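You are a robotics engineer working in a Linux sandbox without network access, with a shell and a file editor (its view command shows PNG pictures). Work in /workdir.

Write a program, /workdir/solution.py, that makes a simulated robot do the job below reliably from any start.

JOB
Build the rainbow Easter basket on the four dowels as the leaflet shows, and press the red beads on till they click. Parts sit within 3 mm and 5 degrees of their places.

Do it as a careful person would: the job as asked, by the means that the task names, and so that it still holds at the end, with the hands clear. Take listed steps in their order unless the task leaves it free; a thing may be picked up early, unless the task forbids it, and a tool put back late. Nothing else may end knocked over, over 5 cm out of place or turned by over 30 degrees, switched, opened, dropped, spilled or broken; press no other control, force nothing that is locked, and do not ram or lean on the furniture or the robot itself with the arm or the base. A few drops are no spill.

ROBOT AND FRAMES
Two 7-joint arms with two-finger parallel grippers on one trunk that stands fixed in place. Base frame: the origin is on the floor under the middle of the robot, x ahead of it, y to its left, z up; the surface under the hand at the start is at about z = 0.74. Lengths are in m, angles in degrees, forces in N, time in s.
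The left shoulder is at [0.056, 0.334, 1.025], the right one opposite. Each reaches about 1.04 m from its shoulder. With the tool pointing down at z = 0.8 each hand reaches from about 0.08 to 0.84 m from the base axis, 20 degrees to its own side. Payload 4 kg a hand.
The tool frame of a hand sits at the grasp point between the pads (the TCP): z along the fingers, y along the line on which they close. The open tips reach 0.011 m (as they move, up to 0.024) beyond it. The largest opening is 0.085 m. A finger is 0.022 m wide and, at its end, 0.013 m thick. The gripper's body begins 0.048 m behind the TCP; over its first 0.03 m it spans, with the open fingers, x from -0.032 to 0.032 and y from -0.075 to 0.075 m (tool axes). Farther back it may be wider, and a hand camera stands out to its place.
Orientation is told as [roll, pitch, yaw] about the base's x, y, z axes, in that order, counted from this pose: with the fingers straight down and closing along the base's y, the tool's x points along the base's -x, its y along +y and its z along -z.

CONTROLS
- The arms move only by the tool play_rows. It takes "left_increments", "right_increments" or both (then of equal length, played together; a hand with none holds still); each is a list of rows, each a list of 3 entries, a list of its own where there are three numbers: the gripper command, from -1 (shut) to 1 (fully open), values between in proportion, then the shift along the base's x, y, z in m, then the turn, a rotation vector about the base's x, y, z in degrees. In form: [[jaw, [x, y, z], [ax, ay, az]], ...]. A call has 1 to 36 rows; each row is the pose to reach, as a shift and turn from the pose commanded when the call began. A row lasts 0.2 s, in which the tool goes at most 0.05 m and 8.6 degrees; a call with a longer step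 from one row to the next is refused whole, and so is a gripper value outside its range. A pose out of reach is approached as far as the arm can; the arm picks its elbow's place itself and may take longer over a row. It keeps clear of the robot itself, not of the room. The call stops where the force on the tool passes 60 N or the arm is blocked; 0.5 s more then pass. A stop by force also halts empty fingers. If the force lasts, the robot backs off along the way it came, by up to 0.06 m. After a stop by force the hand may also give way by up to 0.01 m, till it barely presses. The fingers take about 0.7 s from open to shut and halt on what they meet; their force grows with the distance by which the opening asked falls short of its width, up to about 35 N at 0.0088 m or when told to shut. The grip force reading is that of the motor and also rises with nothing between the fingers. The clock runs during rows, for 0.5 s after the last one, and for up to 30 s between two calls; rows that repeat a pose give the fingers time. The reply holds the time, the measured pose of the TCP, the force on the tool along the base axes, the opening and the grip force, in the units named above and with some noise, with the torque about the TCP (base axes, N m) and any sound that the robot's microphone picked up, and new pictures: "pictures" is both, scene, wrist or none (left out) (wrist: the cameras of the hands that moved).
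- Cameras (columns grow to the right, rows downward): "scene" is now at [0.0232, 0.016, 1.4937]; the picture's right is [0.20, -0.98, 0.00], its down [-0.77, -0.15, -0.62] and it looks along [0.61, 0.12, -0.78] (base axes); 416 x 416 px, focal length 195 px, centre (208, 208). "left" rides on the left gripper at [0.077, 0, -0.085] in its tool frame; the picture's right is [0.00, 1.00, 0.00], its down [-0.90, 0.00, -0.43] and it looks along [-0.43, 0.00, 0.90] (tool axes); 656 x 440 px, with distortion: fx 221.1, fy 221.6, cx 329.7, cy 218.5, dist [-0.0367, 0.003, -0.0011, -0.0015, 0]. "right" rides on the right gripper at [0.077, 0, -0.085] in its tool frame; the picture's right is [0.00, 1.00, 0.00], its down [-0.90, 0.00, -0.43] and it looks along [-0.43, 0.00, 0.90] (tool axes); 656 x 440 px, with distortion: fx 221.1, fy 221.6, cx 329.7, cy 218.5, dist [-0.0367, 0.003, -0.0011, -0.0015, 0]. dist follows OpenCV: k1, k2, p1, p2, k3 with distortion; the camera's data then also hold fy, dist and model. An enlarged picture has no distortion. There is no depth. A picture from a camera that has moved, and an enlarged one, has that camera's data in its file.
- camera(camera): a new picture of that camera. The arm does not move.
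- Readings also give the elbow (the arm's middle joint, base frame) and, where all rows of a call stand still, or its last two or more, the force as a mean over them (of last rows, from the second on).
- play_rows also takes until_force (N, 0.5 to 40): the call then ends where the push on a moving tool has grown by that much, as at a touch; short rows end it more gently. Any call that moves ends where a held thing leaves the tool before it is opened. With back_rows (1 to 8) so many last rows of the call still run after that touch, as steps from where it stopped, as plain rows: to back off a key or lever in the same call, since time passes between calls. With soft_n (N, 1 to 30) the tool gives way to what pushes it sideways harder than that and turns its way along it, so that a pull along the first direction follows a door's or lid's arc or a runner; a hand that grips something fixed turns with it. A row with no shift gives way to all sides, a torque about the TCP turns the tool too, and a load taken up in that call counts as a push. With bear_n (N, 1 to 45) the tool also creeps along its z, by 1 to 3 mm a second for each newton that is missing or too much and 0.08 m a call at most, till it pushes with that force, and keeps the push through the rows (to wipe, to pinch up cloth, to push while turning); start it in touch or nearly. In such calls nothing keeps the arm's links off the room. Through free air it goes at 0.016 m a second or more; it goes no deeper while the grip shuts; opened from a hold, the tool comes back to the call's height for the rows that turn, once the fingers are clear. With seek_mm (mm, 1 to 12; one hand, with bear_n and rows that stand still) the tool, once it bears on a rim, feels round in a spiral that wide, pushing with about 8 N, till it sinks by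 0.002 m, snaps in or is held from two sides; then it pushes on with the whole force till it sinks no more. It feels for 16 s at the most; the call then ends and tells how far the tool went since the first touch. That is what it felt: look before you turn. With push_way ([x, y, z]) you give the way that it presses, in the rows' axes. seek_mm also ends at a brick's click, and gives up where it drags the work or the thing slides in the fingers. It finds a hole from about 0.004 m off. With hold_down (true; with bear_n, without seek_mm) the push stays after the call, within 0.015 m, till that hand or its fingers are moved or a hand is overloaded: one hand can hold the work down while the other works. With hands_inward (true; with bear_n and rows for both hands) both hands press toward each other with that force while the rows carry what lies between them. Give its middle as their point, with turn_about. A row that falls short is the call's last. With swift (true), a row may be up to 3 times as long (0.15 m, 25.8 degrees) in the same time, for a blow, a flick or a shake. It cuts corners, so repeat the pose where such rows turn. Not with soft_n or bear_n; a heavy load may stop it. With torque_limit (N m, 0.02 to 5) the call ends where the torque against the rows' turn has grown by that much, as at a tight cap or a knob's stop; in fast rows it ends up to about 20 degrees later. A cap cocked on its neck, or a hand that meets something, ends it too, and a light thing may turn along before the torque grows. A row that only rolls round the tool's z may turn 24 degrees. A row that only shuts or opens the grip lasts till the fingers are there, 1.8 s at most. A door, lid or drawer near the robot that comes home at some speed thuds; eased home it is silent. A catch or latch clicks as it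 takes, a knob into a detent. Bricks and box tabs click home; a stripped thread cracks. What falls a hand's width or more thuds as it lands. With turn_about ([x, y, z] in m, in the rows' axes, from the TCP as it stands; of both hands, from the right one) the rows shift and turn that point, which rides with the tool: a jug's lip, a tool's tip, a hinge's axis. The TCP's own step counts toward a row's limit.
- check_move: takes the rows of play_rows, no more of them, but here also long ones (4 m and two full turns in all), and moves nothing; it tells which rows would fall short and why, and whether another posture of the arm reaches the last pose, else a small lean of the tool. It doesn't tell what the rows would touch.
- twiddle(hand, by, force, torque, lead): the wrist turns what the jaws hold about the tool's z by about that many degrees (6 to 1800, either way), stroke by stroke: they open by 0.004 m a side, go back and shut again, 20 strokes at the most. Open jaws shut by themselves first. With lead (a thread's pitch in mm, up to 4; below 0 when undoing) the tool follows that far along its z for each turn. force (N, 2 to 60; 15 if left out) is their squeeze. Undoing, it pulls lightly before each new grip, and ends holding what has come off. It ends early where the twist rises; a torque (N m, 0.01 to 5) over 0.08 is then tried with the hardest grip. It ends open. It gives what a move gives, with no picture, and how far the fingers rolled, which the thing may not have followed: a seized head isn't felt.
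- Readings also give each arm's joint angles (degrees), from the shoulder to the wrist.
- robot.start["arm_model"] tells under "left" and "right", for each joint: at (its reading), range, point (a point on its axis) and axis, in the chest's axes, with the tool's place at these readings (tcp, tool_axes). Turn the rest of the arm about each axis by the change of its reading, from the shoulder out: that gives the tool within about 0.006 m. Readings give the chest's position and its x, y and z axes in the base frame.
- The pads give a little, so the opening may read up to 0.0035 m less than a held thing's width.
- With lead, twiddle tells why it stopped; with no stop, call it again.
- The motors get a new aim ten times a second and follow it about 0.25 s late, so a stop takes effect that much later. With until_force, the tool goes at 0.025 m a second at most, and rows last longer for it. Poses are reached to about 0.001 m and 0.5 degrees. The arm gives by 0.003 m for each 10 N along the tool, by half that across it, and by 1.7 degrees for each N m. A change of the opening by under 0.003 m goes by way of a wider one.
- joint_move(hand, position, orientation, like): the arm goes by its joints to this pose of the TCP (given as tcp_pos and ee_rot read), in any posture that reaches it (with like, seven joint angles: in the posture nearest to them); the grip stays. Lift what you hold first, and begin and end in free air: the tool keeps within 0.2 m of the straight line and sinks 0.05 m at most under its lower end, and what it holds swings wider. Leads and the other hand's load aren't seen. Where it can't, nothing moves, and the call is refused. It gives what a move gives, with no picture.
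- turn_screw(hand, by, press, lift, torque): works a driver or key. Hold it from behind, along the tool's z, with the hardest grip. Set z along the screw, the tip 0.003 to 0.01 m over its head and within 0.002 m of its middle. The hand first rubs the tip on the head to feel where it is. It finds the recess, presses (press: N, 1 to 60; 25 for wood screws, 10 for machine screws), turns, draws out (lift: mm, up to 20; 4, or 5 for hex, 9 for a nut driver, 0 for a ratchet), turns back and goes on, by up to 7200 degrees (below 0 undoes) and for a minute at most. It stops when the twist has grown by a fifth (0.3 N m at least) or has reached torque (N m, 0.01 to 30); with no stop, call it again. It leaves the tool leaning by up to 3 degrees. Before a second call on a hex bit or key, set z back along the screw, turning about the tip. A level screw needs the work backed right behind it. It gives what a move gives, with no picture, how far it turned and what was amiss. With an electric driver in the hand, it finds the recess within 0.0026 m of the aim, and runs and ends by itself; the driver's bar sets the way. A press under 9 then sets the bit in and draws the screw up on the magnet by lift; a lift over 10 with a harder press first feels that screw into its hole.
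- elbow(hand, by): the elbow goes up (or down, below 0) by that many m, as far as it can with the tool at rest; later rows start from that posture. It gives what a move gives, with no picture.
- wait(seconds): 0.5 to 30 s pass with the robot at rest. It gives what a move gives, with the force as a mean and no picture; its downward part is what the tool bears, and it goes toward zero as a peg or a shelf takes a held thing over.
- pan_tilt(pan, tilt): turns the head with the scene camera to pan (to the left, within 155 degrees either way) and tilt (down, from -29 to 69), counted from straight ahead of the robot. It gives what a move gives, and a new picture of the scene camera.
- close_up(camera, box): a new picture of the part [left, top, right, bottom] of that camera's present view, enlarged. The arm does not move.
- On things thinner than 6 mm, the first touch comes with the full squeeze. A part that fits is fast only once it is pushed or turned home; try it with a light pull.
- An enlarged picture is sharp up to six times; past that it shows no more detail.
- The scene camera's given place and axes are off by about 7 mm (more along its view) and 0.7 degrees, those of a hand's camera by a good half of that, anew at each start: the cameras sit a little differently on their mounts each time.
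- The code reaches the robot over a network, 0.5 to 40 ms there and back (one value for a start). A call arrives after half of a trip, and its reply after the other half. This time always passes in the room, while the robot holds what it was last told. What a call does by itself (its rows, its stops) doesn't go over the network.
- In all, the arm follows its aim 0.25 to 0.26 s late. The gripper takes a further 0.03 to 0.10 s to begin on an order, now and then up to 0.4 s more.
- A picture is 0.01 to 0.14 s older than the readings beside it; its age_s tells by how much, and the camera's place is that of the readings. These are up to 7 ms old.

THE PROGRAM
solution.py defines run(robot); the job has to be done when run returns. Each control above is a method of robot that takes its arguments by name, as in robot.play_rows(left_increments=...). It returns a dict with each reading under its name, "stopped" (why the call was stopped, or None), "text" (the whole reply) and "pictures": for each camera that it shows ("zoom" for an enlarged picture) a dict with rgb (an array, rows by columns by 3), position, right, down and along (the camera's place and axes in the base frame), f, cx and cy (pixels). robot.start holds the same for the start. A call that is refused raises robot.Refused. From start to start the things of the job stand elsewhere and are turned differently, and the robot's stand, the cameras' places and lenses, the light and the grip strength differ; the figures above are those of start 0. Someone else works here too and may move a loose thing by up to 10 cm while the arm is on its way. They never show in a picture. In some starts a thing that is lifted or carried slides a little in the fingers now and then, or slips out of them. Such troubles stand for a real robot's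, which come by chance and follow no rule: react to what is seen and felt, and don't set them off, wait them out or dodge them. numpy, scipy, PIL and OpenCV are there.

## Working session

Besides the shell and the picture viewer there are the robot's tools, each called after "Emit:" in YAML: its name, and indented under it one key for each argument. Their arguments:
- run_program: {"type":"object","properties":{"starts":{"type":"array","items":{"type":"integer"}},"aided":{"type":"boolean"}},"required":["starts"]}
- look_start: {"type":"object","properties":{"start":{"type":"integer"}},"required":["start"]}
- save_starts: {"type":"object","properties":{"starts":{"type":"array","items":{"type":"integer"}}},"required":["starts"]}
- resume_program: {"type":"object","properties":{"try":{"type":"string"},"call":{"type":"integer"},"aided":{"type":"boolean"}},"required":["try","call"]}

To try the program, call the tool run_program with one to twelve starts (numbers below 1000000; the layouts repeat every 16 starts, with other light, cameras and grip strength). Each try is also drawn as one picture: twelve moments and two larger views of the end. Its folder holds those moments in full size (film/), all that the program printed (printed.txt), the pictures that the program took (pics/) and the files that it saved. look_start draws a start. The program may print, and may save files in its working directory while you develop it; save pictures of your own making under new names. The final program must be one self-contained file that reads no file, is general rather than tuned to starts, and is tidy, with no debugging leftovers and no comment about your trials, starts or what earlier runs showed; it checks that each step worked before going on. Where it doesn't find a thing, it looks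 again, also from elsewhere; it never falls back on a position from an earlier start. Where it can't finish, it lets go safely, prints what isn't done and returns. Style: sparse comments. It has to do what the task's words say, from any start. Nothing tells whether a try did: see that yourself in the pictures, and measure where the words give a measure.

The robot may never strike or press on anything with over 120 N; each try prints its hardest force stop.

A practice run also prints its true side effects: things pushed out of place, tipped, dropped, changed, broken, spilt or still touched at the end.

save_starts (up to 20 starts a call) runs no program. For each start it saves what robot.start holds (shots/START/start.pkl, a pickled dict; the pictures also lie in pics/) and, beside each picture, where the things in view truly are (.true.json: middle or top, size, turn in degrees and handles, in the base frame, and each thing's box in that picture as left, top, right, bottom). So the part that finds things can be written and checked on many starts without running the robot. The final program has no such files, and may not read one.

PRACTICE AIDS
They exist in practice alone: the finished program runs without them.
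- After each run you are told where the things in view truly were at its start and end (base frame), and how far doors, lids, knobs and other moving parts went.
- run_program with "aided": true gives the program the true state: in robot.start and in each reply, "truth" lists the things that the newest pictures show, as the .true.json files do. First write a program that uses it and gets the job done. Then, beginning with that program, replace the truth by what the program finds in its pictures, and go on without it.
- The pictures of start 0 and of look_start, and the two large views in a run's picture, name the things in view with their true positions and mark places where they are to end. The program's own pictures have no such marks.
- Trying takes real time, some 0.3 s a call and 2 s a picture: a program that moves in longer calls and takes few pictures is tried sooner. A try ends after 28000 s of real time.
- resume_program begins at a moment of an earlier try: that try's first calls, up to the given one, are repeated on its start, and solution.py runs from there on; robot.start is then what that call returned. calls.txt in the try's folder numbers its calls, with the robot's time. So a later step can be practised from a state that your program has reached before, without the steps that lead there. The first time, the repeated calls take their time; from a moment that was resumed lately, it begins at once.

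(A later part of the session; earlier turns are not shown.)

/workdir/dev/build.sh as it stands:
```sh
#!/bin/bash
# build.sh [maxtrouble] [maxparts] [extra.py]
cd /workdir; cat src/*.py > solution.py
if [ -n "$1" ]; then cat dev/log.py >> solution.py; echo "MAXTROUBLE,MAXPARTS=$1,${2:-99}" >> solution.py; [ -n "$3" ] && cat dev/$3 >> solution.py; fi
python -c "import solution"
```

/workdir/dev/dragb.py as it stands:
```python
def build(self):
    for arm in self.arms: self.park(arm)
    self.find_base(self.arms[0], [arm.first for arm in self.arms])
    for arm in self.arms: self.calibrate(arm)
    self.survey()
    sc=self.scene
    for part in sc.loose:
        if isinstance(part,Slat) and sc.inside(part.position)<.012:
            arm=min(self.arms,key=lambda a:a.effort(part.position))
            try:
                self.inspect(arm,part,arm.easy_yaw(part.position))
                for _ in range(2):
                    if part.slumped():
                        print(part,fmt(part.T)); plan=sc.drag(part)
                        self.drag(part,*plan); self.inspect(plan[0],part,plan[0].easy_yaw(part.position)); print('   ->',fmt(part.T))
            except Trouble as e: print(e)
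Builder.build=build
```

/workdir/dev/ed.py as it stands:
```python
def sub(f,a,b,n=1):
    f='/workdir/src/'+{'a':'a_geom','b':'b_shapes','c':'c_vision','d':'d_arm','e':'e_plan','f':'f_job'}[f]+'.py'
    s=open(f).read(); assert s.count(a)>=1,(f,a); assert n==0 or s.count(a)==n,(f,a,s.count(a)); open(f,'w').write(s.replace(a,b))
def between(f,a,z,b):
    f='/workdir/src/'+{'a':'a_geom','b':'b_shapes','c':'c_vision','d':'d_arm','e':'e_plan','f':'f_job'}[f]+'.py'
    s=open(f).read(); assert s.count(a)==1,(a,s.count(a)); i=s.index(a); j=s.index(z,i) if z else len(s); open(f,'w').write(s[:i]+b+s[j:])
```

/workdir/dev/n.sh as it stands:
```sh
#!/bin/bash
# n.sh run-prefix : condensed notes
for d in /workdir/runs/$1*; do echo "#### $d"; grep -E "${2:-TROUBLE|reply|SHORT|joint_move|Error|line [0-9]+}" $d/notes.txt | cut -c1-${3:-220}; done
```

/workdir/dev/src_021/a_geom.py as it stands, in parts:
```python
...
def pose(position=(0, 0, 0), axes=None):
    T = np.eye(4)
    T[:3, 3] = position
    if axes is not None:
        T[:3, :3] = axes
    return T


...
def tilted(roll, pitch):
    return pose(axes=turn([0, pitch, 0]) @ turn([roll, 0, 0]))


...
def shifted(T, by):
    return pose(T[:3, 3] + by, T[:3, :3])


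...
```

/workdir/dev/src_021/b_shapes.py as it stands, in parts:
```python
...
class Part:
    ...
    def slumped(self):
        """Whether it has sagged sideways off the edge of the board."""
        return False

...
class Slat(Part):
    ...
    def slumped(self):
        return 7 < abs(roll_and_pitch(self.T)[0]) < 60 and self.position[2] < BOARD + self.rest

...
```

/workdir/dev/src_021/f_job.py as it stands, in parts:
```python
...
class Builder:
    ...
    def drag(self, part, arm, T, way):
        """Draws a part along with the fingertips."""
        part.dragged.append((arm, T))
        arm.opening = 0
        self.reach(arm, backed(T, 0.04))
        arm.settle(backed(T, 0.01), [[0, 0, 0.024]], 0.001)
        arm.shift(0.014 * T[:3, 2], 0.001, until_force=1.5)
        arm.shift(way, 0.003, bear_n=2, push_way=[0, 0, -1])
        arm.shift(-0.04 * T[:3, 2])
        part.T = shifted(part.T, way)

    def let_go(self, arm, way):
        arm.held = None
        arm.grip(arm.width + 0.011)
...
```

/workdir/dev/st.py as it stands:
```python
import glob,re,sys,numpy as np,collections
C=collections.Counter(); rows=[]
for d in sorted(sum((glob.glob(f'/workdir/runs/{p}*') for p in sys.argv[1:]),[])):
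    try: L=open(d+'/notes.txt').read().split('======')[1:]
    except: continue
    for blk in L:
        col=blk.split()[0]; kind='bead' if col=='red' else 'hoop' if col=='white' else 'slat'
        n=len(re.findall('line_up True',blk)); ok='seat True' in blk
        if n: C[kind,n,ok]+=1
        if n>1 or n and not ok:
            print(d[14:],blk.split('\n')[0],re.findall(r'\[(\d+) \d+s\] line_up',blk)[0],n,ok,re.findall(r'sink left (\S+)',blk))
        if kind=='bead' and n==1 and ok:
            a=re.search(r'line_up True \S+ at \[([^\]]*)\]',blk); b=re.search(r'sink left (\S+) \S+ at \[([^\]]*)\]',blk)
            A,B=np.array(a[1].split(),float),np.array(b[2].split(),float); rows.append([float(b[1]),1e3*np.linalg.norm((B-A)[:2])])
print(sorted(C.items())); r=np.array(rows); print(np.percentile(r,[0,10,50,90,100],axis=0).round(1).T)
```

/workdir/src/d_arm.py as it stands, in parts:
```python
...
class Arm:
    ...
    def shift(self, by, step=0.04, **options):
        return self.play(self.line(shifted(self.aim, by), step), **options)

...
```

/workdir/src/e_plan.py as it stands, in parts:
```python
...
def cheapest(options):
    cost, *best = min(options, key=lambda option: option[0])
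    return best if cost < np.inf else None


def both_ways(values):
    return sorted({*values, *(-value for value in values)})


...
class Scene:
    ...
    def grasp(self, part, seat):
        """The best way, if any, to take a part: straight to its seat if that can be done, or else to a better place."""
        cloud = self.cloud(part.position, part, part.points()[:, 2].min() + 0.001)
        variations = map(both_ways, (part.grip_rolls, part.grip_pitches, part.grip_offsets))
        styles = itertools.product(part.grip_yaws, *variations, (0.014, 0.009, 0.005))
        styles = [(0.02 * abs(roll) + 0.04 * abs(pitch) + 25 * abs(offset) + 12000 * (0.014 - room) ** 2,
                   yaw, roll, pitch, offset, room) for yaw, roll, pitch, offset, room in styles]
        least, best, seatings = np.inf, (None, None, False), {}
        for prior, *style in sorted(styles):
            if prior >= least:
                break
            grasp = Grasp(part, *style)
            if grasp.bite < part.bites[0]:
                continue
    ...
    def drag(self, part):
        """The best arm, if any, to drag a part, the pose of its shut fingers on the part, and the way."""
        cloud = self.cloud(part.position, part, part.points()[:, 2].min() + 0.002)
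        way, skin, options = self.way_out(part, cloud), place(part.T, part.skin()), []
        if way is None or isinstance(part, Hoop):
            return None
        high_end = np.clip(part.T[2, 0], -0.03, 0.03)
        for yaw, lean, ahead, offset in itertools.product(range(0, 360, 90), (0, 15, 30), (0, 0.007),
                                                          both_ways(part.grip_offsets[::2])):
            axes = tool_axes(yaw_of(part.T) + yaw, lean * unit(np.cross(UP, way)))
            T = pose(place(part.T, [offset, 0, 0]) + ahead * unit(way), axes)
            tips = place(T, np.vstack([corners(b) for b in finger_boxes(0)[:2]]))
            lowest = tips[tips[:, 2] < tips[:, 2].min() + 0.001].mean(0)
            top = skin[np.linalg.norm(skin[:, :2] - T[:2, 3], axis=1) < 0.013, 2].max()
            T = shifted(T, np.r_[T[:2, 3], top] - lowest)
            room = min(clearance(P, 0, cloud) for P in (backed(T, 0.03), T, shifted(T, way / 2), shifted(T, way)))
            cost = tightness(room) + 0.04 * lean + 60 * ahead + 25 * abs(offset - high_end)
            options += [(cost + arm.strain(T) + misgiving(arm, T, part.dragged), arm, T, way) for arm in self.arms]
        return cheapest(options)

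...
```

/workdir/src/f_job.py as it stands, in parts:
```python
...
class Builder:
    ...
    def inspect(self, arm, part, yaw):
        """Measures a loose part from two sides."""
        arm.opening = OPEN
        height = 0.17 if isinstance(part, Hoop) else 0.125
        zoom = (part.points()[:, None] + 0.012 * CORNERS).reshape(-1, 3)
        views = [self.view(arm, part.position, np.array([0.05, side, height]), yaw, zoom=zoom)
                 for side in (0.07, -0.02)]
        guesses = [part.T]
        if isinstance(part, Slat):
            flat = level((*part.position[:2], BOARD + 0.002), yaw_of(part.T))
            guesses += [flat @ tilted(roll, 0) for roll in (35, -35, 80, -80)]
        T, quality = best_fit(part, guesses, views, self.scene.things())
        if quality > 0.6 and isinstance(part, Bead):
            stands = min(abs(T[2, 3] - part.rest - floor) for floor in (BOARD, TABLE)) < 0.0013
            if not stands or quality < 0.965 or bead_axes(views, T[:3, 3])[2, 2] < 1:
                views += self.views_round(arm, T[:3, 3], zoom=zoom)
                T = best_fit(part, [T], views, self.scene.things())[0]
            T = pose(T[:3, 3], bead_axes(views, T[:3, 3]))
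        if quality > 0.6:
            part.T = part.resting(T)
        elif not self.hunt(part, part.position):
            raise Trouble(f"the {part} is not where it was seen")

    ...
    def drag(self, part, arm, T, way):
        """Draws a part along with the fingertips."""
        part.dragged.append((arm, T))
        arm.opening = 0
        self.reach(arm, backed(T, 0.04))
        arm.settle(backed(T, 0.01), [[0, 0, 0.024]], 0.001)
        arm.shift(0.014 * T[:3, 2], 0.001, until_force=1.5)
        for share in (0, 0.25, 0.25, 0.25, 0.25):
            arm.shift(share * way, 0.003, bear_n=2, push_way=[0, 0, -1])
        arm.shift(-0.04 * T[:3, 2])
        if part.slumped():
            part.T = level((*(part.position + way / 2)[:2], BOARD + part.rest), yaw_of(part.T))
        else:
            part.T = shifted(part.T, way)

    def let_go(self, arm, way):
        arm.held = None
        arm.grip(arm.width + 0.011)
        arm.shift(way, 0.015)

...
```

```bash
cd /workdir && cat > /tmp/e.py <<'EOF'
import sys; sys.path.insert(0,'dev')
from ed import *
between('f','        for share in (0, 0.25, 0.25, 0.25, 0.25):','    def let_go(','''        arm.shift(way, 0.003, bear_n=2, push_way=[0, 0, -1])
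        arm.shift(-0.04 * T[:3, 2])
        if not part.slumped():
            part.T = shifted(part.T, way)

''')
sub('e','25 * abs(offset - high_end)','25 * abs(offset)')
sub('e','        high_end = np.clip(part.T[2, 0], -0.03, 0.03)\n','')
sub('f','''            guesses += [flat @ tilted(roll, 0) for roll in (35, -35, 80, -80)]
''','''            guesses += [flat @ tilted(roll, 0) for roll in (35, -35, 80, -80)]
            guesses += [flat @ pose((0, side, up)) for side in (0.011, -0.011) for up in (0.0025, -0.0055)]
''')
EOF
python /tmp/e.py; diff -ru dev/src_021 src; cp dev/dragb.py dev/dragx.py; dev/build.sh 7 99 dragx.py
```

```text
diff -ru dev/src_021/d_arm.py src/d_arm.py
--- dev/src_021/d_arm.py	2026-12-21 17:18:20.206552160 +0000
+++ src/d_arm.py	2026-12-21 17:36:36.450073485 +0000
@@ -12,7 +12,7 @@
         self.shoulder = np.array([0.056, 0.334 * self.sign, 1.025])
         self.mount = np.eye(4)
         self.held = self.hold = self.source = None
-        self.parked = False
+        self.parked = self.clicked = False
         self.read(robot.start)
         self.aim, self.opening = self.T.copy(), OPEN
         self.first = View(robot.start["pictures"][side], self)
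@@ -23,7 +23,8 @@
         axes = Rotation.from_euler("xyz", value("ee_rot"), degrees=True).as_matrix() @ DOWNWARD
         self.T = pose(value("tcp_pos"), axes)
         self.force, self.width = value("wrist_force"), float(value("gripper_width"))
-        self.joints, self.text = value("joint angles"), reply["text"]
+        self.joints = value("joint angles")
+        self.clicked |= "snap" in reply["text"]
         if self.held:
             self.held.T = self.T @ self.hold
 
@@ -88,9 +89,9 @@
     def leaned(self, T, about=None):
         """T, leaned about a point by as little as brings the wrist within reach."""
         about = T[:3, 3] if about is None else about
-        for _ in range(40):
+        for _ in range(70):
             if self.cramped(T):
-                way = self.wrist(T) - self.shoulder
+                way = about - self.shoulder
             elif self.stretch(T) > self.FARTHEST - 0.005:
                 way = self.shoulder - self.wrist(T)
             elif np.linalg.norm(self.berth(T)) < self.BERTH:
diff -ru dev/src_021/e_plan.py src/e_plan.py
--- dev/src_021/e_plan.py	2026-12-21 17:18:20.206682204 +0000
+++ src/e_plan.py	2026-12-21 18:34:45.444048892 +0000
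@@ -20,6 +20,11 @@
                for by, tried in tries if by is arm)
 
 
+def cheapest(options):
+    cost, *best = min(options, key=lambda option: option[0])
+    return best if cost < np.inf else None
+
+
 def both_ways(values):
     return sorted({*values, *(-value for value in values)})
 
@@ -175,8 +180,7 @@
             room = min(clearance(P, 0, cloud) for P in (backed(T, 0.03), T, shifted(T, way / 2), shifted(T, way)))
             cost = tightness(room) + 0.04 * lean + 60 * ahead + 25 * abs(offset)
             options += [(cost + arm.strain(T) + misgiving(arm, T, part.dragged), arm, T, way) for arm in self.arms]
-        cost, *best = min(options, key=lambda option: option[0])
-        return best if cost < np.inf else None
+        return cheapest(options)
 
     def free_spot(self, arm, seat):
         """A tool pose that lays the held part on a free piece of the board, from where it can be seated."""
diff -ru dev/src_021/f_job.py src/f_job.py
--- dev/src_021/f_job.py	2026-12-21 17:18:20.206707903 +0000
+++ src/f_job.py	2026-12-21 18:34:45.444563278 +0000
@@ -205,10 +205,11 @@
         if isinstance(part, Slat):
             flat = level((*part.position[:2], BOARD + 0.002), yaw_of(part.T))
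             guesses += [flat @ tilted(roll, 0) for roll in (35, -35, 80, -80)]
+            guesses += [flat @ pose((0, side, up)) for side in (0.011, -0.011) for up in (0.0025, -0.0055)]
         T, quality = best_fit(part, guesses, views, self.scene.things())
         if quality > 0.6 and isinstance(part, Bead):
             stands = min(abs(T[2, 3] - part.rest - floor) for floor in (BOARD, TABLE)) < 0.0013
-            if not stands or bead_axes(views, T[:3, 3])[2, 2] < 1:
+            if not stands or quality < 0.965 or bead_axes(views, T[:3, 3])[2, 2] < 1:
                 views += self.views_round(arm, T[:3, 3], zoom=zoom)
                 T = best_fit(part, [T], views, self.scene.things())[0]
             T = pose(T[:3, 3], bead_axes(views, T[:3, 3]))
@@ -290,7 +291,8 @@
         arm.shift(0.014 * T[:3, 2], 0.001, until_force=1.5)
         arm.shift(way, 0.003, bear_n=2, push_way=[0, 0, -1])
         arm.shift(-0.04 * T[:3, 2])
-        part.T = shifted(part.T, way)
+        if not part.slumped():
+            part.T = shifted(part.T, way)
 
     def let_go(self, arm, way):
         arm.held = None
@@ -364,11 +366,18 @@
         return self.sink(arm, z - 0.001, 0.001, 3) < 0.004
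 
     def press(self, arm, spun):
-        """Presses a bead on till it clicks."""
-        z = (self.scene.base.T @ spun)[2, 3]
-        if self.sink(arm, z - 0.004, 0.0008, 10) < 0.007 and "snap" not in arm.text:
-            self.sink(arm, z - 0.007, 0.0008, 15)
-        return "snap" in arm.text
+        """Presses a bead on till it clicks, rocking it if it sits cocked on its dowel."""
+        part, z = arm.held, (self.scene.base.T @ spun)[2, 3]
+        arm.clicked = False
+        on_dowel = self.sink(arm, z - 0.004, 0.0008, 10) < 0.007
+        start, middle = shifted(arm.T, 0.002 * UP), part.position + 0.002 * UP
+        cloud = self.scene.cloud(middle, part, z, 0.08)
+        for lean in circle(8, 8):
+            T = turned_about(start, middle, lean)
+            if on_dowel and not arm.clicked and clearance(T, WIDE + 0.012, cloud) > 0.003 and arm.strain(T) < np.inf:
+                arm.play([shifted(arm.aim, 0.002 * UP)] + arm.line(T))
+                self.sink(arm, z - 0.005, 0.0008, 10)
+        return arm.clicked
 
     def seat(self, arm, seat):
         """Puts the held part on its seat and lets go; False if the hand can't bring it there as it holds it."""
```

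```bash
cd /workdir && cat > /tmp/e.py <<'EOF'
import sys; sys.path.insert(0,'dev')
from ed import *
between('e','def cheapest(','def both_ways(','')
sub('e','        return cheapest(options)\n','''        cost, *best = min(options, key=lambda option: option[0])
        return best if cost < np.inf else None
''')
EOF
python /tmp/e.py; dev/build.sh 12 99; mkdir -p dev/src_030; cp src/* dev/src_030/; df -h /workdir | tail -1
```

```text
/dev/vda        252G  3.1G   79G   4% /
```

Emit:
run_program:
  starts: [139,141,142,143,144,145,146,147,148,150,154,156]

```text
start 139: the program ran to its end; ended at 845 s after 584 calls; force stops 0; side effects: none; picture: runs/030_start139/film.png
truly, at the start (base frame, m): dowel base middle [0.352, 0.075, 0.794], turned -90.0 degrees; basket slat middle [0.248, 0.103, 0.744], turned -90.0 degrees; basket slat middle [0.479, 0.475, 0.752], turned 37.0 degrees; basket slat middle [0.511, -0.125, 0.752], turned -90.0 degrees; basket slat middle [0.594, 0.237, 0.752], turned 66.0 degrees; basket slat middle [0.295, 0.275, 0.752], turned -92.0 degrees; basket slat middle [0.457, -0.125, 0.752], turned -92.0 degrees; basket slat middle [0.457, 0.275, 0.752], turned -92.0 degrees; basket slat middle [0.565, -0.125, 0.752], turned -88.0 degrees; basket slat middle [0.328, -0.144, 0.752], turned 26.0 degrees; basket slat middle [0.366, 0.31, 0.752], turned 118.0 degrees; basket slat middle [0.34, -0.343, 0.752], turned -142.0 degrees; basket slat middle [0.511, 0.275, 0.752], turned -90.0 degrees; basket hoop middle [0.537, 0.058, 0.792], turned -46.0 degrees; wooden bead middle [0.632, 0.333, 0.749], turned -89.0 degrees; wooden bead middle [0.559, 0.367, 0.757], turned -37.0 degrees
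truly, at the end (base frame, m): dowel base middle [0.351, 0.074, 0.794], turned -90.0 degrees; basket slat middle [0.406, 0.075, 0.772], turned -90.0 degrees; basket slat middle [0.296, 0.074, 0.772], turned -89.0 degrees; basket slat middle [0.406, 0.074, 0.79], turned -90.0 degrees; basket slat middle [0.296, 0.073, 0.79], turned -90.0 degrees; basket slat middle [0.351, 0.129, 0.799], turned 0.0 degrees; basket slat middle [0.352, 0.019, 0.799], turned -179.0 degrees; basket slat middle [0.297, 0.074, 0.808], turned 91.0 degrees; basket slat middle [0.406, 0.074, 0.808], turned 90.0 degrees; basket slat middle [0.352, 0.019, 0.817], turned -179.0 degrees; basket slat middle [0.35, 0.129, 0.817], turned 0.0 degrees; basket hoop middle [0.351, 0.074, 0.866], turned -90.0 degrees; wooden bead middle [0.297, 0.019, 0.839], turned 141.0 degrees; wooden bead middle [0.407, 0.02, 0.839], turned -14.0 degrees; blue t-shirt middle [0.361, -0.638, 0.763]; checked napkin middle [0.565, -0.601, 0.755]
time 845 calls 584 troubles 0

start 141: the program ran to its end; ended at 857 s after 617 calls; force stops 0; side effects: none; picture: runs/030_start141/film.png
truly, at the start (base frame, m): dowel base middle [0.367, 0.045, 0.794], turned -173.0 degrees; basket slat middle [0.551, -0.308, 0.752], turned -169.0 degrees; basket slat middle [0.45, 0.305, 0.752], turned 100.0 degrees; basket slat middle [0.683, -0.126, 0.744], turned -107.0 degrees; basket slat middle [0.483, 0.105, 0.752], turned -92.0 degrees; basket slat middle [0.345, 0.275, 0.752], turned -92.0 degrees; basket slat middle [0.363, -0.289, 0.752], turned 119.0 degrees; basket slat middle [0.507, 0.275, 0.752], turned -92.0 degrees; basket slat middle [0.538, -0.096, 0.752], turned 50.0 degrees;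 basket slat middle [0.345, -0.125, 0.752], turned -92.0 degrees; basket slat middle [0.386, 0.272, 0.752], turned 95.0 degrees; basket slat middle [0.453, -0.125, 0.752], turned -88.0 degrees; basket slat middle [0.613, 0.409, 0.752], turned -3.0 degrees; basket hoop middle [0.618, 0.095, 0.789], turned -97.0 degrees; wooden bead middle [0.347, 0.444, 0.757], turned 68.0 degrees; wooden bead middle [0.67, 0.299, 0.749], turned -76.0 degrees
truly, at the end (base frame, m): dowel base middle [0.369, 0.044, 0.794], turned -173.0 degrees; basket slat middle [0.425, 0.05, 0.772], turned 97.0 degrees; basket slat middle [0.362, 0.098, 0.781], turned -173.0 degrees; basket slat middle [0.424, 0.051, 0.79], turned -83.0 degrees; basket slat middle [0.315, 0.038, 0.79], turned -83.0 degrees; basket slat middle [0.363, 0.099, 0.799], turned 7.0 degrees; basket slat middle [0.376, -0.01, 0.799], turned 7.0 degrees; basket slat middle [0.315, 0.037, 0.808], turned -83.0 degrees; basket slat middle [0.425, 0.051, 0.808], turned 97.0 degrees; basket slat middle [0.376, -0.011, 0.817], turned 7.0 degrees; basket slat middle [0.363, 0.098, 0.817], turned 7.0 degrees; basket hoop middle [0.37, 0.044, 0.866], turned -83.0 degrees; wooden bead middle [0.417, 0.105, 0.839], turned -28.0 degrees; wooden bead middle [0.321, -0.017, 0.839], turned 58.0 degrees; wooden bead middle [0.431, -0.004, 0.839], turned -89.0 degrees; blue t-shirt middle [0.41, -0.638, 0.763]
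time 857 calls 617 troubles 0

start 142: the program ran to its end; ended at 1014 s after 745 calls; force stops 0; side effects: none; picture: runs/030_start142/film.png
truly, at the start (base frame, m): dowel base middle [0.367, 0.018, 0.794], turned -90.0 degrees; basket slat middle [0.366, -0.182, 0.752], turned -90.0 degrees; basket slat middle [0.417, 0.219, 0.752], turned -88.0 degrees; basket slat middle [0.558, -0.1, 0.752], turned -68.0 degrees; basket slat middle [0.449, 0.442, 0.752], turned 71.0 degrees; basket slat middle [0.309, 0.218, 0.752], turned -92.0 degrees; basket slat middle [0.383, -0.331, 0.752], turned 172.0 degrees; basket slat middle [0.619, 0.267, 0.752], turned 114.0 degrees; basket slat middle [0.442, -0.208, 0.752], turned 88.0 degrees; basket slat middle [0.312, -0.182, 0.752], turned -92.0 degrees; basket slat middle [0.363, 0.218, 0.752], turned -90.0 degrees; basket slat middle [0.254, -0.175, 0.744], turned -90.0 degrees; basket slat middle [0.525, 0.219, 0.752], turned -90.0 degrees; basket hoop middle [0.553, 0.059, 0.792], turned -168.0 degrees; wooden bead middle [0.486, 0.189, 0.757], turned -40.0 degrees; wooden bead middle [0.602, 0.173, 0.757], turned 144.0 degrees
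truly, at the end (base frame, m): dowel base middle [0.368, 0.022, 0.794], turned -90.0 degrees; basket slat middle [0.313, 0.021, 0.772], turned -90.0 degrees; basket slat middle [0.422, 0.022, 0.772], turned -90.0 degrees; basket slat middle [0.368, -0.033, 0.781], turned 0.0 degrees; basket slat middle [0.368, 0.076, 0.781], turned 0.0 degrees; basket slat middle [0.422, 0.022, 0.79], turned -90.0 degrees; basket slat middle [0.314, 0.022, 0.79], turned -90.0 degrees; basket slat middle [0.368, 0.077, 0.799], turned 0.0 degrees; basket slat middle [0.314, 0.022, 0.808], turned -90.0 degrees; basket slat middle [0.423, 0.022, 0.808], turned -90.0 degrees; basket slat middle [0.368, -0.033, 0.817], turned -180.0 degrees; basket slat middle [0.367, 0.077, 0.817], turned 0.0 degrees; basket hoop middle [0.369, 0.022, 0.866], turned -90.0 degrees; wooden bead middle [0.423, 0.077, 0.839], turned -113.0 degrees; wooden bead middle [0.313, -0.034, 0.839], turned 48.0 degrees; blue t-shirt middle [0.361, -0.688, 0.763]
Trying again: the purple slat slipped out of the fingers.
Trying again: the yellow slat slipped out of the fingers.
time 1014 calls 745 troubles 2

start 143: the program ran to its end; ended at 796 s after 568 calls; force stops 0; side effects: none; picture: runs/030_start143/film.png
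truly, at the start (base frame, m): dowel base middle [0.418, 0.174, 0.794], turned -92.0 degrees; basket slat middle [0.456, -0.215, 0.752], turned 155.0 degrees; basket slat middle [0.474, 0.589, 0.752], turned 135.0 degrees; basket slat middle [0.572, -0.03, 0.752], turned -92.0 degrees; basket slat middle [0.643, 0.326, 0.752], turned 72.0 degrees; basket slat middle [0.296, 0.22, 0.744], turned -93.0 degrees; basket slat middle [0.524, 0.002, 0.752], turned -94.0 degrees; basket slat middle [0.501, 0.401, 0.752], turned 50.0 degrees; basket slat middle [0.701, -0.083, 0.75], turned 175.0 degrees; basket slat middle [0.356, -0.025, 0.752], turned -94.0 degrees; basket slat middle [0.43, 0.301, 0.752], turned -176.0 degrees; basket slat middle [0.464, -0.028, 0.752], turned -90.0 degrees; basket slat middle [0.583, 0.369, 0.752], turned -92.0 degrees; basket hoop middle [0.591, 0.169, 0.792], turned -92.0 degrees; wooden bead middle [0.294, 0.478, 0.749], turned -98.0 degrees; wooden bead middle [0.655, 0.459, 0.757], turned -134.0 degrees
truly, at the end (base frame, m): dowel base middle [0.42, 0.172, 0.794], turned -91.0 degrees; basket slat middle [0.475, 0.172, 0.772], turned -91.0 degrees; basket slat middle [0.365, 0.173, 0.772], turned 89.0 degrees; basket slat middle [0.419, 0.117, 0.781], turned -1.0 degrees; basket slat middle [0.365, 0.173, 0.79], turned -91.0 degrees; basket slat middle [0.475, 0.171, 0.79], turned -91.0 degrees; basket slat middle [0.422, 0.226, 0.799], turned -1.0 degrees; basket slat middle [0.419, 0.117, 0.799], turned 179.0 degrees; basket slat middle [0.475, 0.171, 0.808], turned -91.0 degrees; basket slat middle [0.365, 0.173, 0.808], turned 89.0 degrees; basket slat middle [0.419, 0.117, 0.817], turned -1.0 degrees; basket slat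 middle [0.422, 0.227, 0.817], turned 179.0 degrees; basket hoop middle [0.42, 0.172, 0.866], turned -91.0 degrees; wooden bead middle [0.366, 0.228, 0.839], turned -170.0 degrees; wooden bead middle [0.364, 0.118, 0.839], turned 111.0 degrees; wooden bead middle [0.474, 0.116, 0.839], turned -22.0 degrees
time 796 calls 568 troubles 0

start 144: the program ran to its end; ended at 776 s after 558 calls; force stops 0; side effects: none; picture: runs/030_start144/film.png
truly, at the start (base frame, m): dowel base middle [0.505, 0.126, 0.794], turned -90.0 degrees; basket slat middle [0.664, -0.252, 0.752], turned 53.0 degrees; basket slat middle [0.555, 0.326, 0.752], turned -88.0 degrees; basket slat middle [0.665, -0.073, 0.752], turned -90.0 degrees; basket slat middle [0.657, 0.242, 0.752], turned -171.0 degrees; basket slat middle [0.467, 0.527, 0.752], turned -147.0 degrees; basket slat middle [0.611, -0.073, 0.752], turned -92.0 degrees; basket slat middle [0.638, 0.519, 0.752], turned 19.0 degrees; basket slat middle [0.719, -0.073, 0.752], turned -88.0 degrees; basket slat middle [0.509, -0.284, 0.752], turned -3.0 degrees; basket slat middle [0.466, 0.321, 0.752], turned 58.0 degrees; basket slat middle [0.542, -0.034, 0.752], turned -59.0 degrees; basket slat middle [0.649, 0.401, 0.752], turned -97.0 degrees; basket hoop middle [0.712, 0.114, 0.792], turned -69.0 degrees; wooden bead middle [0.605, 0.336, 0.757], turned -150.0 degrees; wooden bead middle [0.692, 0.433, 0.757], turned 69.0 degrees
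truly, at the end (base frame, m): dowel base middle [0.506, 0.125, 0.794], turned -89.0 degrees; basket slat middle [0.451, 0.125, 0.772], turned 91.0 degrees; basket slat middle [0.561, 0.126, 0.772], turned -89.0 degrees; basket slat middle [0.507, 0.07, 0.781], turned -179.0 degrees; basket slat middle [0.505, 0.18, 0.781], turned -179.0 degrees; basket slat middle [0.561, 0.125, 0.79], turned 91.0 degrees; basket slat middle [0.451, 0.124, 0.79], turned -89.0 degrees; basket slat middle [0.504, 0.18, 0.799], turned 1.0 degrees; basket slat middle [0.451, 0.125, 0.808], turned 91.0 degrees; basket slat middle [0.56, 0.127, 0.808], turned -89.0 degrees; basket slat middle [0.507, 0.07, 0.817], turned 1.0 degrees; basket slat middle [0.505, 0.18, 0.817], turned -179.0 degrees; basket hoop middle [0.505, 0.125, 0.866], turned -89.0 degrees; wooden bead middle [0.45, 0.179, 0.839], turned 149.0 degrees; wooden bead middle [0.452, 0.07, 0.839], turned -140.0 degrees; wooden bead middle [0.562, 0.071, 0.839], turned 162.0 degrees
time 776 calls 558 troubles 0

start 145: the program ran to its end; ended at 928 s after 631 calls; force stops 0; side effects: none; picture: runs/030_start145/film.png
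truly, at the start (base frame, m): dowel base middle [0.452, 0.075, 0.794], turned -90.0 degrees; basket slat middle [0.433, -0.195, 0.752], turned 10.0 degrees; basket slat middle [0.488, 0.254, 0.752], turned 89.0 degrees; basket slat middle [0.735, 0.069, 0.744], turned 94.0 degrees; basket slat middle [0.666, 0.299, 0.752], turned -84.0 degrees; basket slat middle [0.404, 0.251, 0.752], turned -81.0 degrees; basket slat middle [0.557, -0.125, 0.752], turned -92.0 degrees; basket slat middle [0.557, 0.275, 0.752], turned -92.0 degrees; basket slat middle [0.542, -0.325, 0.752], turned -6.0 degrees; basket slat middle [0.692, -0.097, 0.752], turned 77.0 degrees; basket slat middle [0.449, 0.275, 0.752], turned -90.0 degrees; basket slat middle [0.347, -0.085, 0.749], turned 88.0 degrees; basket slat middle [0.407, 0.465, 0.752], turned -125.0 degrees; basket hoop middle [0.625, 0.075, 0.792], turned -90.0 degrees; wooden bead middle [0.716, 0.207, 0.749], turned -16.0 degrees; wooden bead middle [0.546, 0.476, 0.757], turned 89.0 degrees
truly, at the end (base frame, m): dowel base middle [0.452, 0.077, 0.794], turned -91.0 degrees; basket slat middle [0.507, 0.077, 0.772], turned 89.0 degrees; basket slat middle [0.398, 0.078, 0.772], turned 89.0 degrees; basket slat middle [0.451, 0.023, 0.781], turned -1.0 degrees; basket slat middle [0.397, 0.078, 0.79], turned -91.0 degrees; basket slat middle [0.507, 0.077, 0.79], turned -90.0 degrees; basket slat middle [0.453, 0.132, 0.799], turned -1.0 degrees; basket slat middle [0.452, 0.023, 0.799], turned -1.0 degrees; basket slat middle [0.506, 0.077, 0.808], turned 89.0 degrees; basket slat middle [0.397, 0.078, 0.808], turned -91.0 degrees; basket slat middle [0.451, 0.023, 0.817], turned -1.0 degrees; basket slat middle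 [0.453, 0.132, 0.817], turned 179.0 degrees; basket hoop middle [0.452, 0.077, 0.866], turned -91.0 degrees; wooden bead middle [0.397, 0.133, 0.839], turned 11.0 degrees; wooden bead middle [0.506, 0.022, 0.839], turned -67.0 degrees; blue t-shirt middle [0.46, -0.638, 0.763]
Trying again: the blue slat has moved.
time 928 calls 631 troubles 1

start 146: the program ran to its end; ended at 1061 s after 709 calls; force stops 0; side effects: none; picture: runs/030_start146/film.png
truly, at the start (base frame, m): dowel base middle [0.302, 0.075, 0.794], turned -90.0 degrees; basket slat middle [0.299, -0.125, 0.752], turned -90.0 degrees; basket slat middle [0.408, 0.449, 0.752], turned -135.0 degrees; basket slat middle [0.422, -0.263, 0.752], turned -91.0 degrees; basket slat middle [0.498, 0.334, 0.752], turned 84.0 degrees; basket slat middle [0.286, 0.395, 0.752], turned -128.0 degrees; basket slat middle [0.581, -0.005, 0.744], turned -88.0 degrees; basket slat middle [0.407, 0.308, 0.752], turned -78.0 degrees; basket slat middle [0.564, -0.212, 0.751], turned 34.0 degrees; basket slat middle [0.245, -0.125, 0.752], turned -92.0 degrees; basket slat middle [0.195, 0.306, 0.744], turned 92.0 degrees; basket slat middle [0.366, -0.223, 0.752], turned 74.0 degrees; basket slat middle [0.564, 0.298, 0.744], turned -89.0 degrees; basket hoop middle [0.483, 0.038, 0.792], turned -4.0 degrees; wooden bead middle [0.304, 0.297, 0.757], turned -49.0 degrees; wooden bead middle [0.441, 0.17, 0.757], turned 171.0 degrees
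truly, at the end (base frame, m): dowel base middle [0.304, 0.074, 0.794], turned -89.0 degrees; basket slat middle [0.249, 0.074, 0.772], turned -89.0 degrees; basket slat middle [0.359, 0.074, 0.772], turned 91.0 degrees; basket slat middle [0.304, 0.02, 0.781], turned -180.0 degrees; basket slat middle [0.249, 0.074, 0.79], turned 91.0 degrees; basket slat middle [0.358, 0.076, 0.79], turned 91.0 degrees; basket slat middle [0.303, 0.13, 0.799], turned 1.0 degrees; basket slat middle [0.304, 0.02, 0.799], turned 1.0 degrees; basket slat middle [0.358, 0.075, 0.808], turned -89.0 degrees; basket slat middle [0.249, 0.074, 0.808], turned 91.0 degrees; basket slat middle [0.304, 0.02, 0.817], turned 1.0 degrees; basket slat middle [0.302, 0.13, 0.817], turned -179.0 degrees; basket hoop middle [0.303, 0.074, 0.866], turned 91.0 degrees; wooden bead middle [0.248, 0.129, 0.839], turned -109.0 degrees; wooden bead middle [0.358, 0.13, 0.839], turned 97.0 degrees; wooden bead middle [0.249, 0.019, 0.839], turned -78.0 degrees
time 1061 calls 709 troubles 0

start 147: the program ran to its end; ended at 812 s after 590 calls; force stops 0; side effects: none; picture: runs/030_start147/film.png
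truly, at the start (base frame, m): dowel base middle [0.348, 0.039, 0.794], turned -164.0 degrees; basket slat middle [0.362, -0.138, 0.752], turned -90.0 degrees; basket slat middle [0.426, 0.277, 0.752], turned 94.0 degrees; basket slat middle [0.409, -0.324, 0.752], turned 4.0 degrees; basket slat middle [0.596, 0.271, 0.752], turned -112.0 degrees; basket slat middle [0.294, 0.226, 0.752], turned 91.0 degrees; basket slat middle [0.47, -0.139, 0.752], turned -92.0 degrees; basket slat middle [0.36, 0.432, 0.752], turned 138.0 degrees; basket slat middle [0.596, -0.173, 0.752], turned -74.0 degrees; basket slat middle [0.292, -0.232, 0.752], turned 79.0 degrees; basket slat middle [0.364, 0.262, 0.752], turned -90.0 degrees; basket slat middle [0.416, -0.139, 0.752], turned -88.0 degrees; basket slat middle [0.526, 0.261, 0.752], turned -90.0 degrees; basket hoop middle [0.57, 0.048, 0.792], turned -177.0 degrees; wooden bead middle [0.499, 0.41, 0.757], turned -4.0 degrees; wooden bead middle [0.53, -0.106, 0.757], turned 79.0 degrees
truly, at the end (base frame, m): dowel base middle [0.348, 0.04, 0.794], turned -164.0 degrees; basket slat middle [0.296, 0.026, 0.772], turned -74.0 degrees; basket slat middle [0.401, 0.055, 0.772], turned 106.0 degrees; basket slat middle [0.363, -0.012, 0.781], turned 16.0 degrees; basket slat middle [0.401, 0.055, 0.79], turned 106.0 degrees; basket slat middle [0.296, 0.026, 0.79], turned -74.0 degrees; basket slat middle [0.333, 0.093, 0.799], turned -164.0 degrees; basket slat middle [0.363, -0.013, 0.799], turned -164.0 degrees; basket slat middle [0.296, 0.025, 0.808], turned 106.0 degrees; basket slat middle [0.401, 0.055, 0.808], turned -75.0 degrees; basket slat middle [0.363, -0.012, 0.817], turned -164.0 degrees; basket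 slat middle [0.333, 0.093, 0.817], turned 16.0 degrees; basket hoop middle [0.348, 0.039, 0.866], turned -74.0 degrees; wooden bead middle [0.281, 0.078, 0.839], turned 159.0 degrees; wooden bead middle [0.386, 0.108, 0.839], turned -94.0 degrees; wooden bead middle [0.311, -0.028, 0.839], turned 126.0 degrees
Trying again: the blue slat slipped out of the fingers.
time 812 calls 590 troubles 1

start 148: the program ran to its end; ended at 797 s after 585 calls; force stops 0; side effects: none; picture: runs/030_start148/film.png
truly, at the start (base frame, m): dowel base middle [0.425, 0.062, 0.794], turned 82.0 degrees; basket slat middle [0.698, -0.068, 0.752], turned 140.0 degrees; basket slat middle [0.606, 0.407, 0.752], turned -174.0 degrees; basket slat middle [0.57, -0.296, 0.752], turned -76.0 degrees; basket slat middle [0.667, 0.295, 0.752], turned 73.0 degrees; basket slat middle [0.398, 0.313, 0.752], turned -95.0 degrees; basket slat middle [0.557, -0.125, 0.752], turned -92.0 degrees; basket slat middle [0.409, 0.415, 0.752], turned -8.0 degrees; basket slat middle [0.693, -0.21, 0.752], turned 112.0 degrees; basket slat middle [0.419, -0.114, 0.752], turned -92.0 degrees; basket slat middle [0.598, 0.466, 0.752], turned -15.0 degrees; basket slat middle [0.434, -0.351, 0.751], turned -16.0 degrees; basket slat middle [0.611, 0.275, 0.752], turned -90.0 degrees; basket hoop middle [0.624, 0.103, 0.792], turned 105.0 degrees; wooden bead middle [0.47, 0.197, 0.757], turned -25.0 degrees; wooden bead middle [0.457, 0.471, 0.757], turned 180.0 degrees
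truly, at the end (base frame, m): dowel base middle [0.428, 0.063, 0.794], turned 81.0 degrees; basket slat middle [0.482, 0.054, 0.772], turned -99.0 degrees; basket slat middle [0.374, 0.071, 0.772], turned 81.0 degrees; basket slat middle [0.374, 0.071, 0.79], turned 81.0 degrees; basket slat middle [0.482, 0.054, 0.79], turned -99.0 degrees; basket slat middle [0.436, 0.116, 0.799], turned -9.0 degrees; basket slat middle [0.42, 0.009, 0.799], turned 171.0 degrees; basket slat middle [0.482, 0.054, 0.808], turned -99.0 degrees; basket slat middle [0.374, 0.072, 0.808], turned -98.0 degrees; basket slat middle [0.419, 0.009, 0.817], turned -9.0 degrees; basket slat middle [0.436, 0.118, 0.817], turned -9.0 degrees; basket hoop middle [0.427, 0.063, 0.866], turned 81.0 degrees; wooden bead middle [0.49, 0.109, 0.839], turned -33.0 degrees; wooden bead middle [0.382, 0.126, 0.839], turned 78.0 degrees; wooden bead middle [0.365, 0.017, 0.839], turned -69.0 degrees; blue t-shirt middle [0.46, -0.638, 0.763]
time 797 calls 585 troubles 0

start 150: the program ran to its end; ended at 940 s after 660 calls; force stops 0; side effects: none; picture: runs/030_start150/film.png
truly, at the start (base frame, m): dowel base middle [0.417, 0.206, 0.794], turned -173.0 degrees; basket slat middle [0.471, -0.027, 0.752], turned -84.0 degrees; basket slat middle [0.411, 0.542, 0.752], turned -176.0 degrees; basket slat middle [0.611, -0.025, 0.752], turned -90.0 degrees; basket slat middle [0.637, 0.52, 0.752], turned 8.0 degrees; basket slat middle [0.395, 0.375, 0.752], turned -92.0 degrees; basket slat middle [0.744, 0.086, 0.744], turned -78.0 degrees; basket slat middle [0.676, 0.325, 0.752], turned -114.0 degrees; basket slat middle [0.662, -0.048, 0.752], turned -92.0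 degrees; basket slat middle [0.353, -0.154, 0.75], turned 85.0 degrees; basket slat middle [0.449, 0.375, 0.752], turned -90.0 degrees; basket slat middle [0.536, -0.213, 0.752], turned -156.0 degrees; basket slat middle [0.707, 0.46, 0.752], turned -178.0 degrees; basket hoop middle [0.625, 0.175, 0.792], turned -90.0 degrees; wooden bead middle [0.564, 0.435, 0.757], turned -41.0 degrees; wooden bead middle [0.441, 0.478, 0.757], turned -140.0 degrees
truly, at the end (base frame, m): dowel base middle [0.42, 0.208, 0.794], turned -175.0 degrees; basket slat middle [0.365, 0.203, 0.772], turned -85.0 degrees; basket slat middle [0.474, 0.213, 0.772], turned 96.0 degrees; basket slat middle [0.426, 0.154, 0.781], turned 5.0 degrees; basket slat middle [0.475, 0.214, 0.79], turned 95.0 degrees; basket slat middle [0.366, 0.203, 0.79], turned -85.0 degrees; basket slat middle [0.415, 0.263, 0.799], turned -175.0 degrees; basket slat middle [0.426, 0.154, 0.799], turned -175.0 degrees; basket slat middle [0.365, 0.203, 0.808], turned 96.0 degrees; basket slat middle [0.475, 0.214, 0.808], turned 95.0 degrees; basket slat middle [0.425, 0.154, 0.817], turned -174.0 degrees; basket slat middle [0.415, 0.263, 0.817], turned -174.0 degrees; basket hoop middle [0.42, 0.209, 0.866], turned -85.0 degrees; wooden bead middle [0.36, 0.258, 0.839], turned -127.0 degrees; wooden bead middle [0.469, 0.268, 0.839], turned 120.0 degrees; wooden bead middle [0.37, 0.148, 0.839], turned 151.0 degrees
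Trying again: the fingers missed the blue slat.
time 940 calls 660 troubles 1

start 154: the program ran to its end; ended at 1024 s after 733 calls; force stops 0; side effects: none; picture: runs/030_start154/film.png
truly, at the start (base frame, m): dowel base middle [0.411, 0.105, 0.794], turned 95.0 degrees; basket slat middle [0.359, -0.095, 0.752], turned -13.0 degrees; basket slat middle [0.467, 0.338, 0.752], turned -80.0 degrees; basket slat middle [0.561, -0.069, 0.752], turned -91.0 degrees; basket slat middle [0.439, 0.536, 0.752], turned -140.0 degrees; basket slat middle [0.352, 0.334, 0.752], turned -93.0 degrees; basket slat middle [0.482, -0.11, 0.752], turned -88.0 degrees; basket slat middle [0.662, 0.327, 0.751], turned 97.0 degrees; basket slat middle [0.655, -0.157, 0.749], turned 89.0 degrees; basket slat middle [0.41, -0.286, 0.752], turned 170.0 degrees; basket slat middle [0.406, 0.333, 0.752], turned -91.0 degrees; basket slat middle [0.563, -0.233, 0.752], turned -118.0 degrees; basket slat middle [0.568, 0.331, 0.752], turned -91.0 degrees; basket hoop middle [0.619, 0.147, 0.792], turned 70.0 degrees; wooden bead middle [0.344, 0.493, 0.757], turned 0.0 degrees; wooden bead middle [0.541, 0.49, 0.757], turned 23.0 degrees
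truly, at the end (base frame, m): dowel base middle [0.413, 0.107, 0.794], turned 96.0 degrees; basket slat middle [0.359, 0.102, 0.772], turned -84.0 degrees; basket slat middle [0.468, 0.113, 0.772], turned -84.0 degrees; basket slat middle [0.418, 0.053, 0.781], turned 6.0 degrees; basket slat middle [0.408, 0.162, 0.781], turned -174.0 degrees; basket slat middle [0.469, 0.113, 0.79], turned 96.0 degrees; basket slat middle [0.359, 0.102, 0.79], turned -84.0 degrees; basket slat middle [0.408, 0.162, 0.799], turned -174.0 degrees; basket slat middle [0.419, 0.053, 0.799], turned 6.0 degrees; basket slat middle [0.359, 0.102, 0.808], turned -84.0 degrees; basket slat middle [0.469, 0.113, 0.808], turned 96.0 degrees; basket slat middle [0.419, 0.053, 0.817], turned -174.0 degrees; basket slat middle [0.408, 0.162, 0.817], turned -175.0 degrees; basket hoop middle [0.414, 0.107, 0.866], turned 96.0 degrees; wooden bead middle [0.473, 0.058, 0.839], turned 122.0 degrees; wooden bead middle [0.353, 0.157, 0.839], turned -58.0 degrees
Trying again: the red bead slipped out of the fingers.
Trying again: the red bead slipped out of the fingers.
time 1024 calls 733 troubles 2

start 156: the program ran to its end; ended at 955 s after 684 calls; force stops 0; side effects: none; picture: runs/030_start156/film.png
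truly, at the start (base frame, m): dowel base middle [0.528, 0.06, 0.794], turned 174.0 degrees; basket slat middle [0.404, 0.045, 0.749], turned -90.0 degrees; basket slat middle [0.553, 0.275, 0.752], turned -88.0 degrees; basket slat middle [0.661, -0.125, 0.752], turned -90.0 degrees; basket slat middle [0.715, 0.275, 0.752], turned -88.0 degrees; basket slat middle [0.495, 0.501, 0.749], turned 0.0 degrees; basket slat middle [0.581, -0.108, 0.752], turned 46.0 degrees; basket slat middle [0.601, 0.304, 0.752], turned -93.0 degrees; basket slat middle [0.736, -0.189, 0.752], turned -53.0 degrees; basket slat middle [0.436, -0.176, 0.752], turned 98.0 degrees; basket slat middle [0.407, 0.256, 0.752], turned -74.0 degrees; basket slat middle [0.568, -0.281, 0.752], turned 51.0 degrees; basket slat middle [0.674, 0.417, 0.752], turned 89.0 degrees; basket hoop middle [0.719, 0.092, 0.792], turned -159.0 degrees; wooden bead middle [0.605, 0.453, 0.757], turned -149.0 degrees; wooden bead middle [0.785, 0.268, 0.749], turned 72.0 degrees
truly, at the end (base frame, m): dowel base middle [0.535, 0.126, 0.794], turned 174.0 degrees; basket slat middle [0.59, 0.12, 0.772], turned -96.0 degrees; basket slat middle [0.481, 0.131, 0.772], turned -96.0 degrees; basket slat middle [0.53, 0.072, 0.781], turned 174.0 degrees; basket slat middle [0.54, 0.181, 0.781], turned -6.0 degrees; basket slat middle [0.48, 0.132, 0.79], turned -96.0 degrees; basket slat middle [0.59, 0.121, 0.79], turned 84.0 degrees; basket slat middle [0.54, 0.181, 0.799], turned 174.0 degrees; basket slat middle [0.53, 0.072, 0.799], turned -6.0 degrees; basket slat middle [0.59, 0.121, 0.808], turned 85.0 degrees; basket slat middle [0.481, 0.131, 0.808], turned -96.0 degrees; basket slat middle [0.54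, 0.18, 0.817], turned -5.0 degrees; basket slat middle [0.53, 0.071, 0.817], turned -6.0 degrees; basket hoop middle [0.534, 0.126, 0.866], turned -96.0 degrees; wooden bead middle [0.485, 0.186, 0.839], turned 118.0 degrees; wooden bead middle [0.475, 0.076, 0.839], turned 12.0 degrees
Trying again: the pink slat slipped out of the fingers.
time 955 calls 684 troubles 1
```

```bash
cd /workdir && for d in runs/030*; do echo "$d snaps $(grep -c 'snap' $d/notes.txt) thuds $(grep -c thud $d/notes.txt)"; done; dev/n.sh 030 'TROUBLE|SHORT|joint_move|Error|find_base|\] drag |thud|hunt' 170 | grep -v "^\[[0-9] " ; python dev/st.py 030
```

```text
runs/030_start139 snaps 4 thuds 0
runs/030_start141 snaps 4 thuds 0
runs/030_start142 snaps 4 thuds 1
runs/030_start143 snaps 4 thuds 0
runs/030_start144 snaps 4 thuds 0
runs/030_start145 snaps 4 thuds 0
runs/030_start146 snaps 4 thuds 0
runs/030_start147 snaps 4 thuds 0
runs/030_start148 snaps 4 thuds 0
runs/030_start150 snaps 4 thuds 0
runs/030_start154 snaps 4 thuds 1
runs/030_start156 snaps 4 thuds 1
#### /workdir/runs/030_start139
#### /workdir/runs/030_start141
#### /workdir/runs/030_start142
[117 166s] TROUBLE in shift the purple slat slipped out of the fingers
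[179 267s] hunt True purple slat [0.3132 0.0173 0.7731] y90.4 rp[43.3 -0.4] 2.3s
[325 453s]    reply: heard: thud | stopped in row 11 (right hand): the held thing left the tool
[325 453s] TROUBLE in travel the yellow slat slipped out of the fingers
[353 490s] drag yellow slat left at [0.6184 0.2669 0.7827] lean[ 0. -0.] way [-0.0183 -0.008   0.    ] 0.5s
#### /workdir/runs/030_start143
#### /workdir/runs/030_start144
#### /workdir/runs/030_start145
[169 272s] TROUBLE in pick the blue slat has moved
[357 539s] hunt True yellow slat [0.4515 0.0223 0.7988] y179.4 rp[ 0.3 -0.1] 2.9s
#### /workdir/runs/030_start146
#### /workdir/runs/030_start147
[157 229s] TROUBLE in shift the blue slat slipped out of the fingers
#### /workdir/runs/030_start148
[367 503s] drag pink slat right at [ 0.434  -0.3514  0.7818] lean[ 0. -0.] way [0.0054 0.0193 0.    ] 0.3s
#### /workdir/runs/030_start150
[127 181s] TROUBLE in pick the fingers missed the blue slat
[361 509s] drag orange slat right at [ 0.352  -0.1538  0.7811] lean[ 0. -0.] way [ 0.0199 -0.0018  0.    ] 0.4s
[376 540s] drag orange slat right at [ 0.3555 -0.1544  0.7828] lean[ 0. -0.] way [ 0.0199 -0.002   0.    ] 0.4s
#### /workdir/runs/030_start154
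[229 314s] drag yellow slat left at [0.6618 0.328  0.7808] lean[ 0. -0.] way [-0.0198 -0.0025  0.    ] 0.5s
[272 382s] drag yellow slat right at [ 0.655  -0.1574  0.7831] lean[ 0. -0.] way [-0.02    0.0003  0.    ] 0.3s
[300 423s] hunt True yellow slat [ 0.6867 -0.1998  0.7445] y88.8 rp[ 0. -0.] 3.4s
[504 710s]    reply: heard: thud | stopped in row 17 (left hand): the held thing left the tool
[504 710s] TROUBLE in travel the red bead slipped out of the fingers
[678 950s] TROUBLE in shift the red bead slipped out of the fingers
#### /workdir/runs/030_start156
[39 62s] find_base [0.5343 0.1235 0.7665] y-7.5 rp[ 0. -0.]
[108 169s] drag purple slat left at [0.4043 0.0443 0.782 ] lean[ 0. -0.] way [0.02 0.   0.  ] 0.7s
[253 372s] drag green slat left at [0.4952 0.5009 0.7826] lean[ 0. -0.] way [-0.   -0.02  0.  ] 0.3s
[394 560s] drag orange slat left at [0.4074 0.2559 0.782 ] lean[ 0. -0.] way [0.0193 0.0054 0.    ] 0.6s
[446 637s]    reply: heard: thud | stopped in row 18 (left hand): the held thing left the tool
[446 637s] TROUBLE in travel the pink slat slipped out of the fingers
030_start142  purple 1 114 1 False ['1.3']
030_start150  purple 0 68 2 True ['6.5', '0.3', '0.2', '1.5']
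030_start156  purple 1 136 2 True ['8.2', '-0.9', '1.1', '1.1']
[(('bead', 1, True), 48), (('hoop', 1, True), 12), (('slat', 1, False), 1), (('slat', 1, True), 141), (('slat', 2, True), 2)]
[[1.3 2.1 2.8 3.4 3.6]
 [0.1 0.2 0.6 1.1 2.1]]
```

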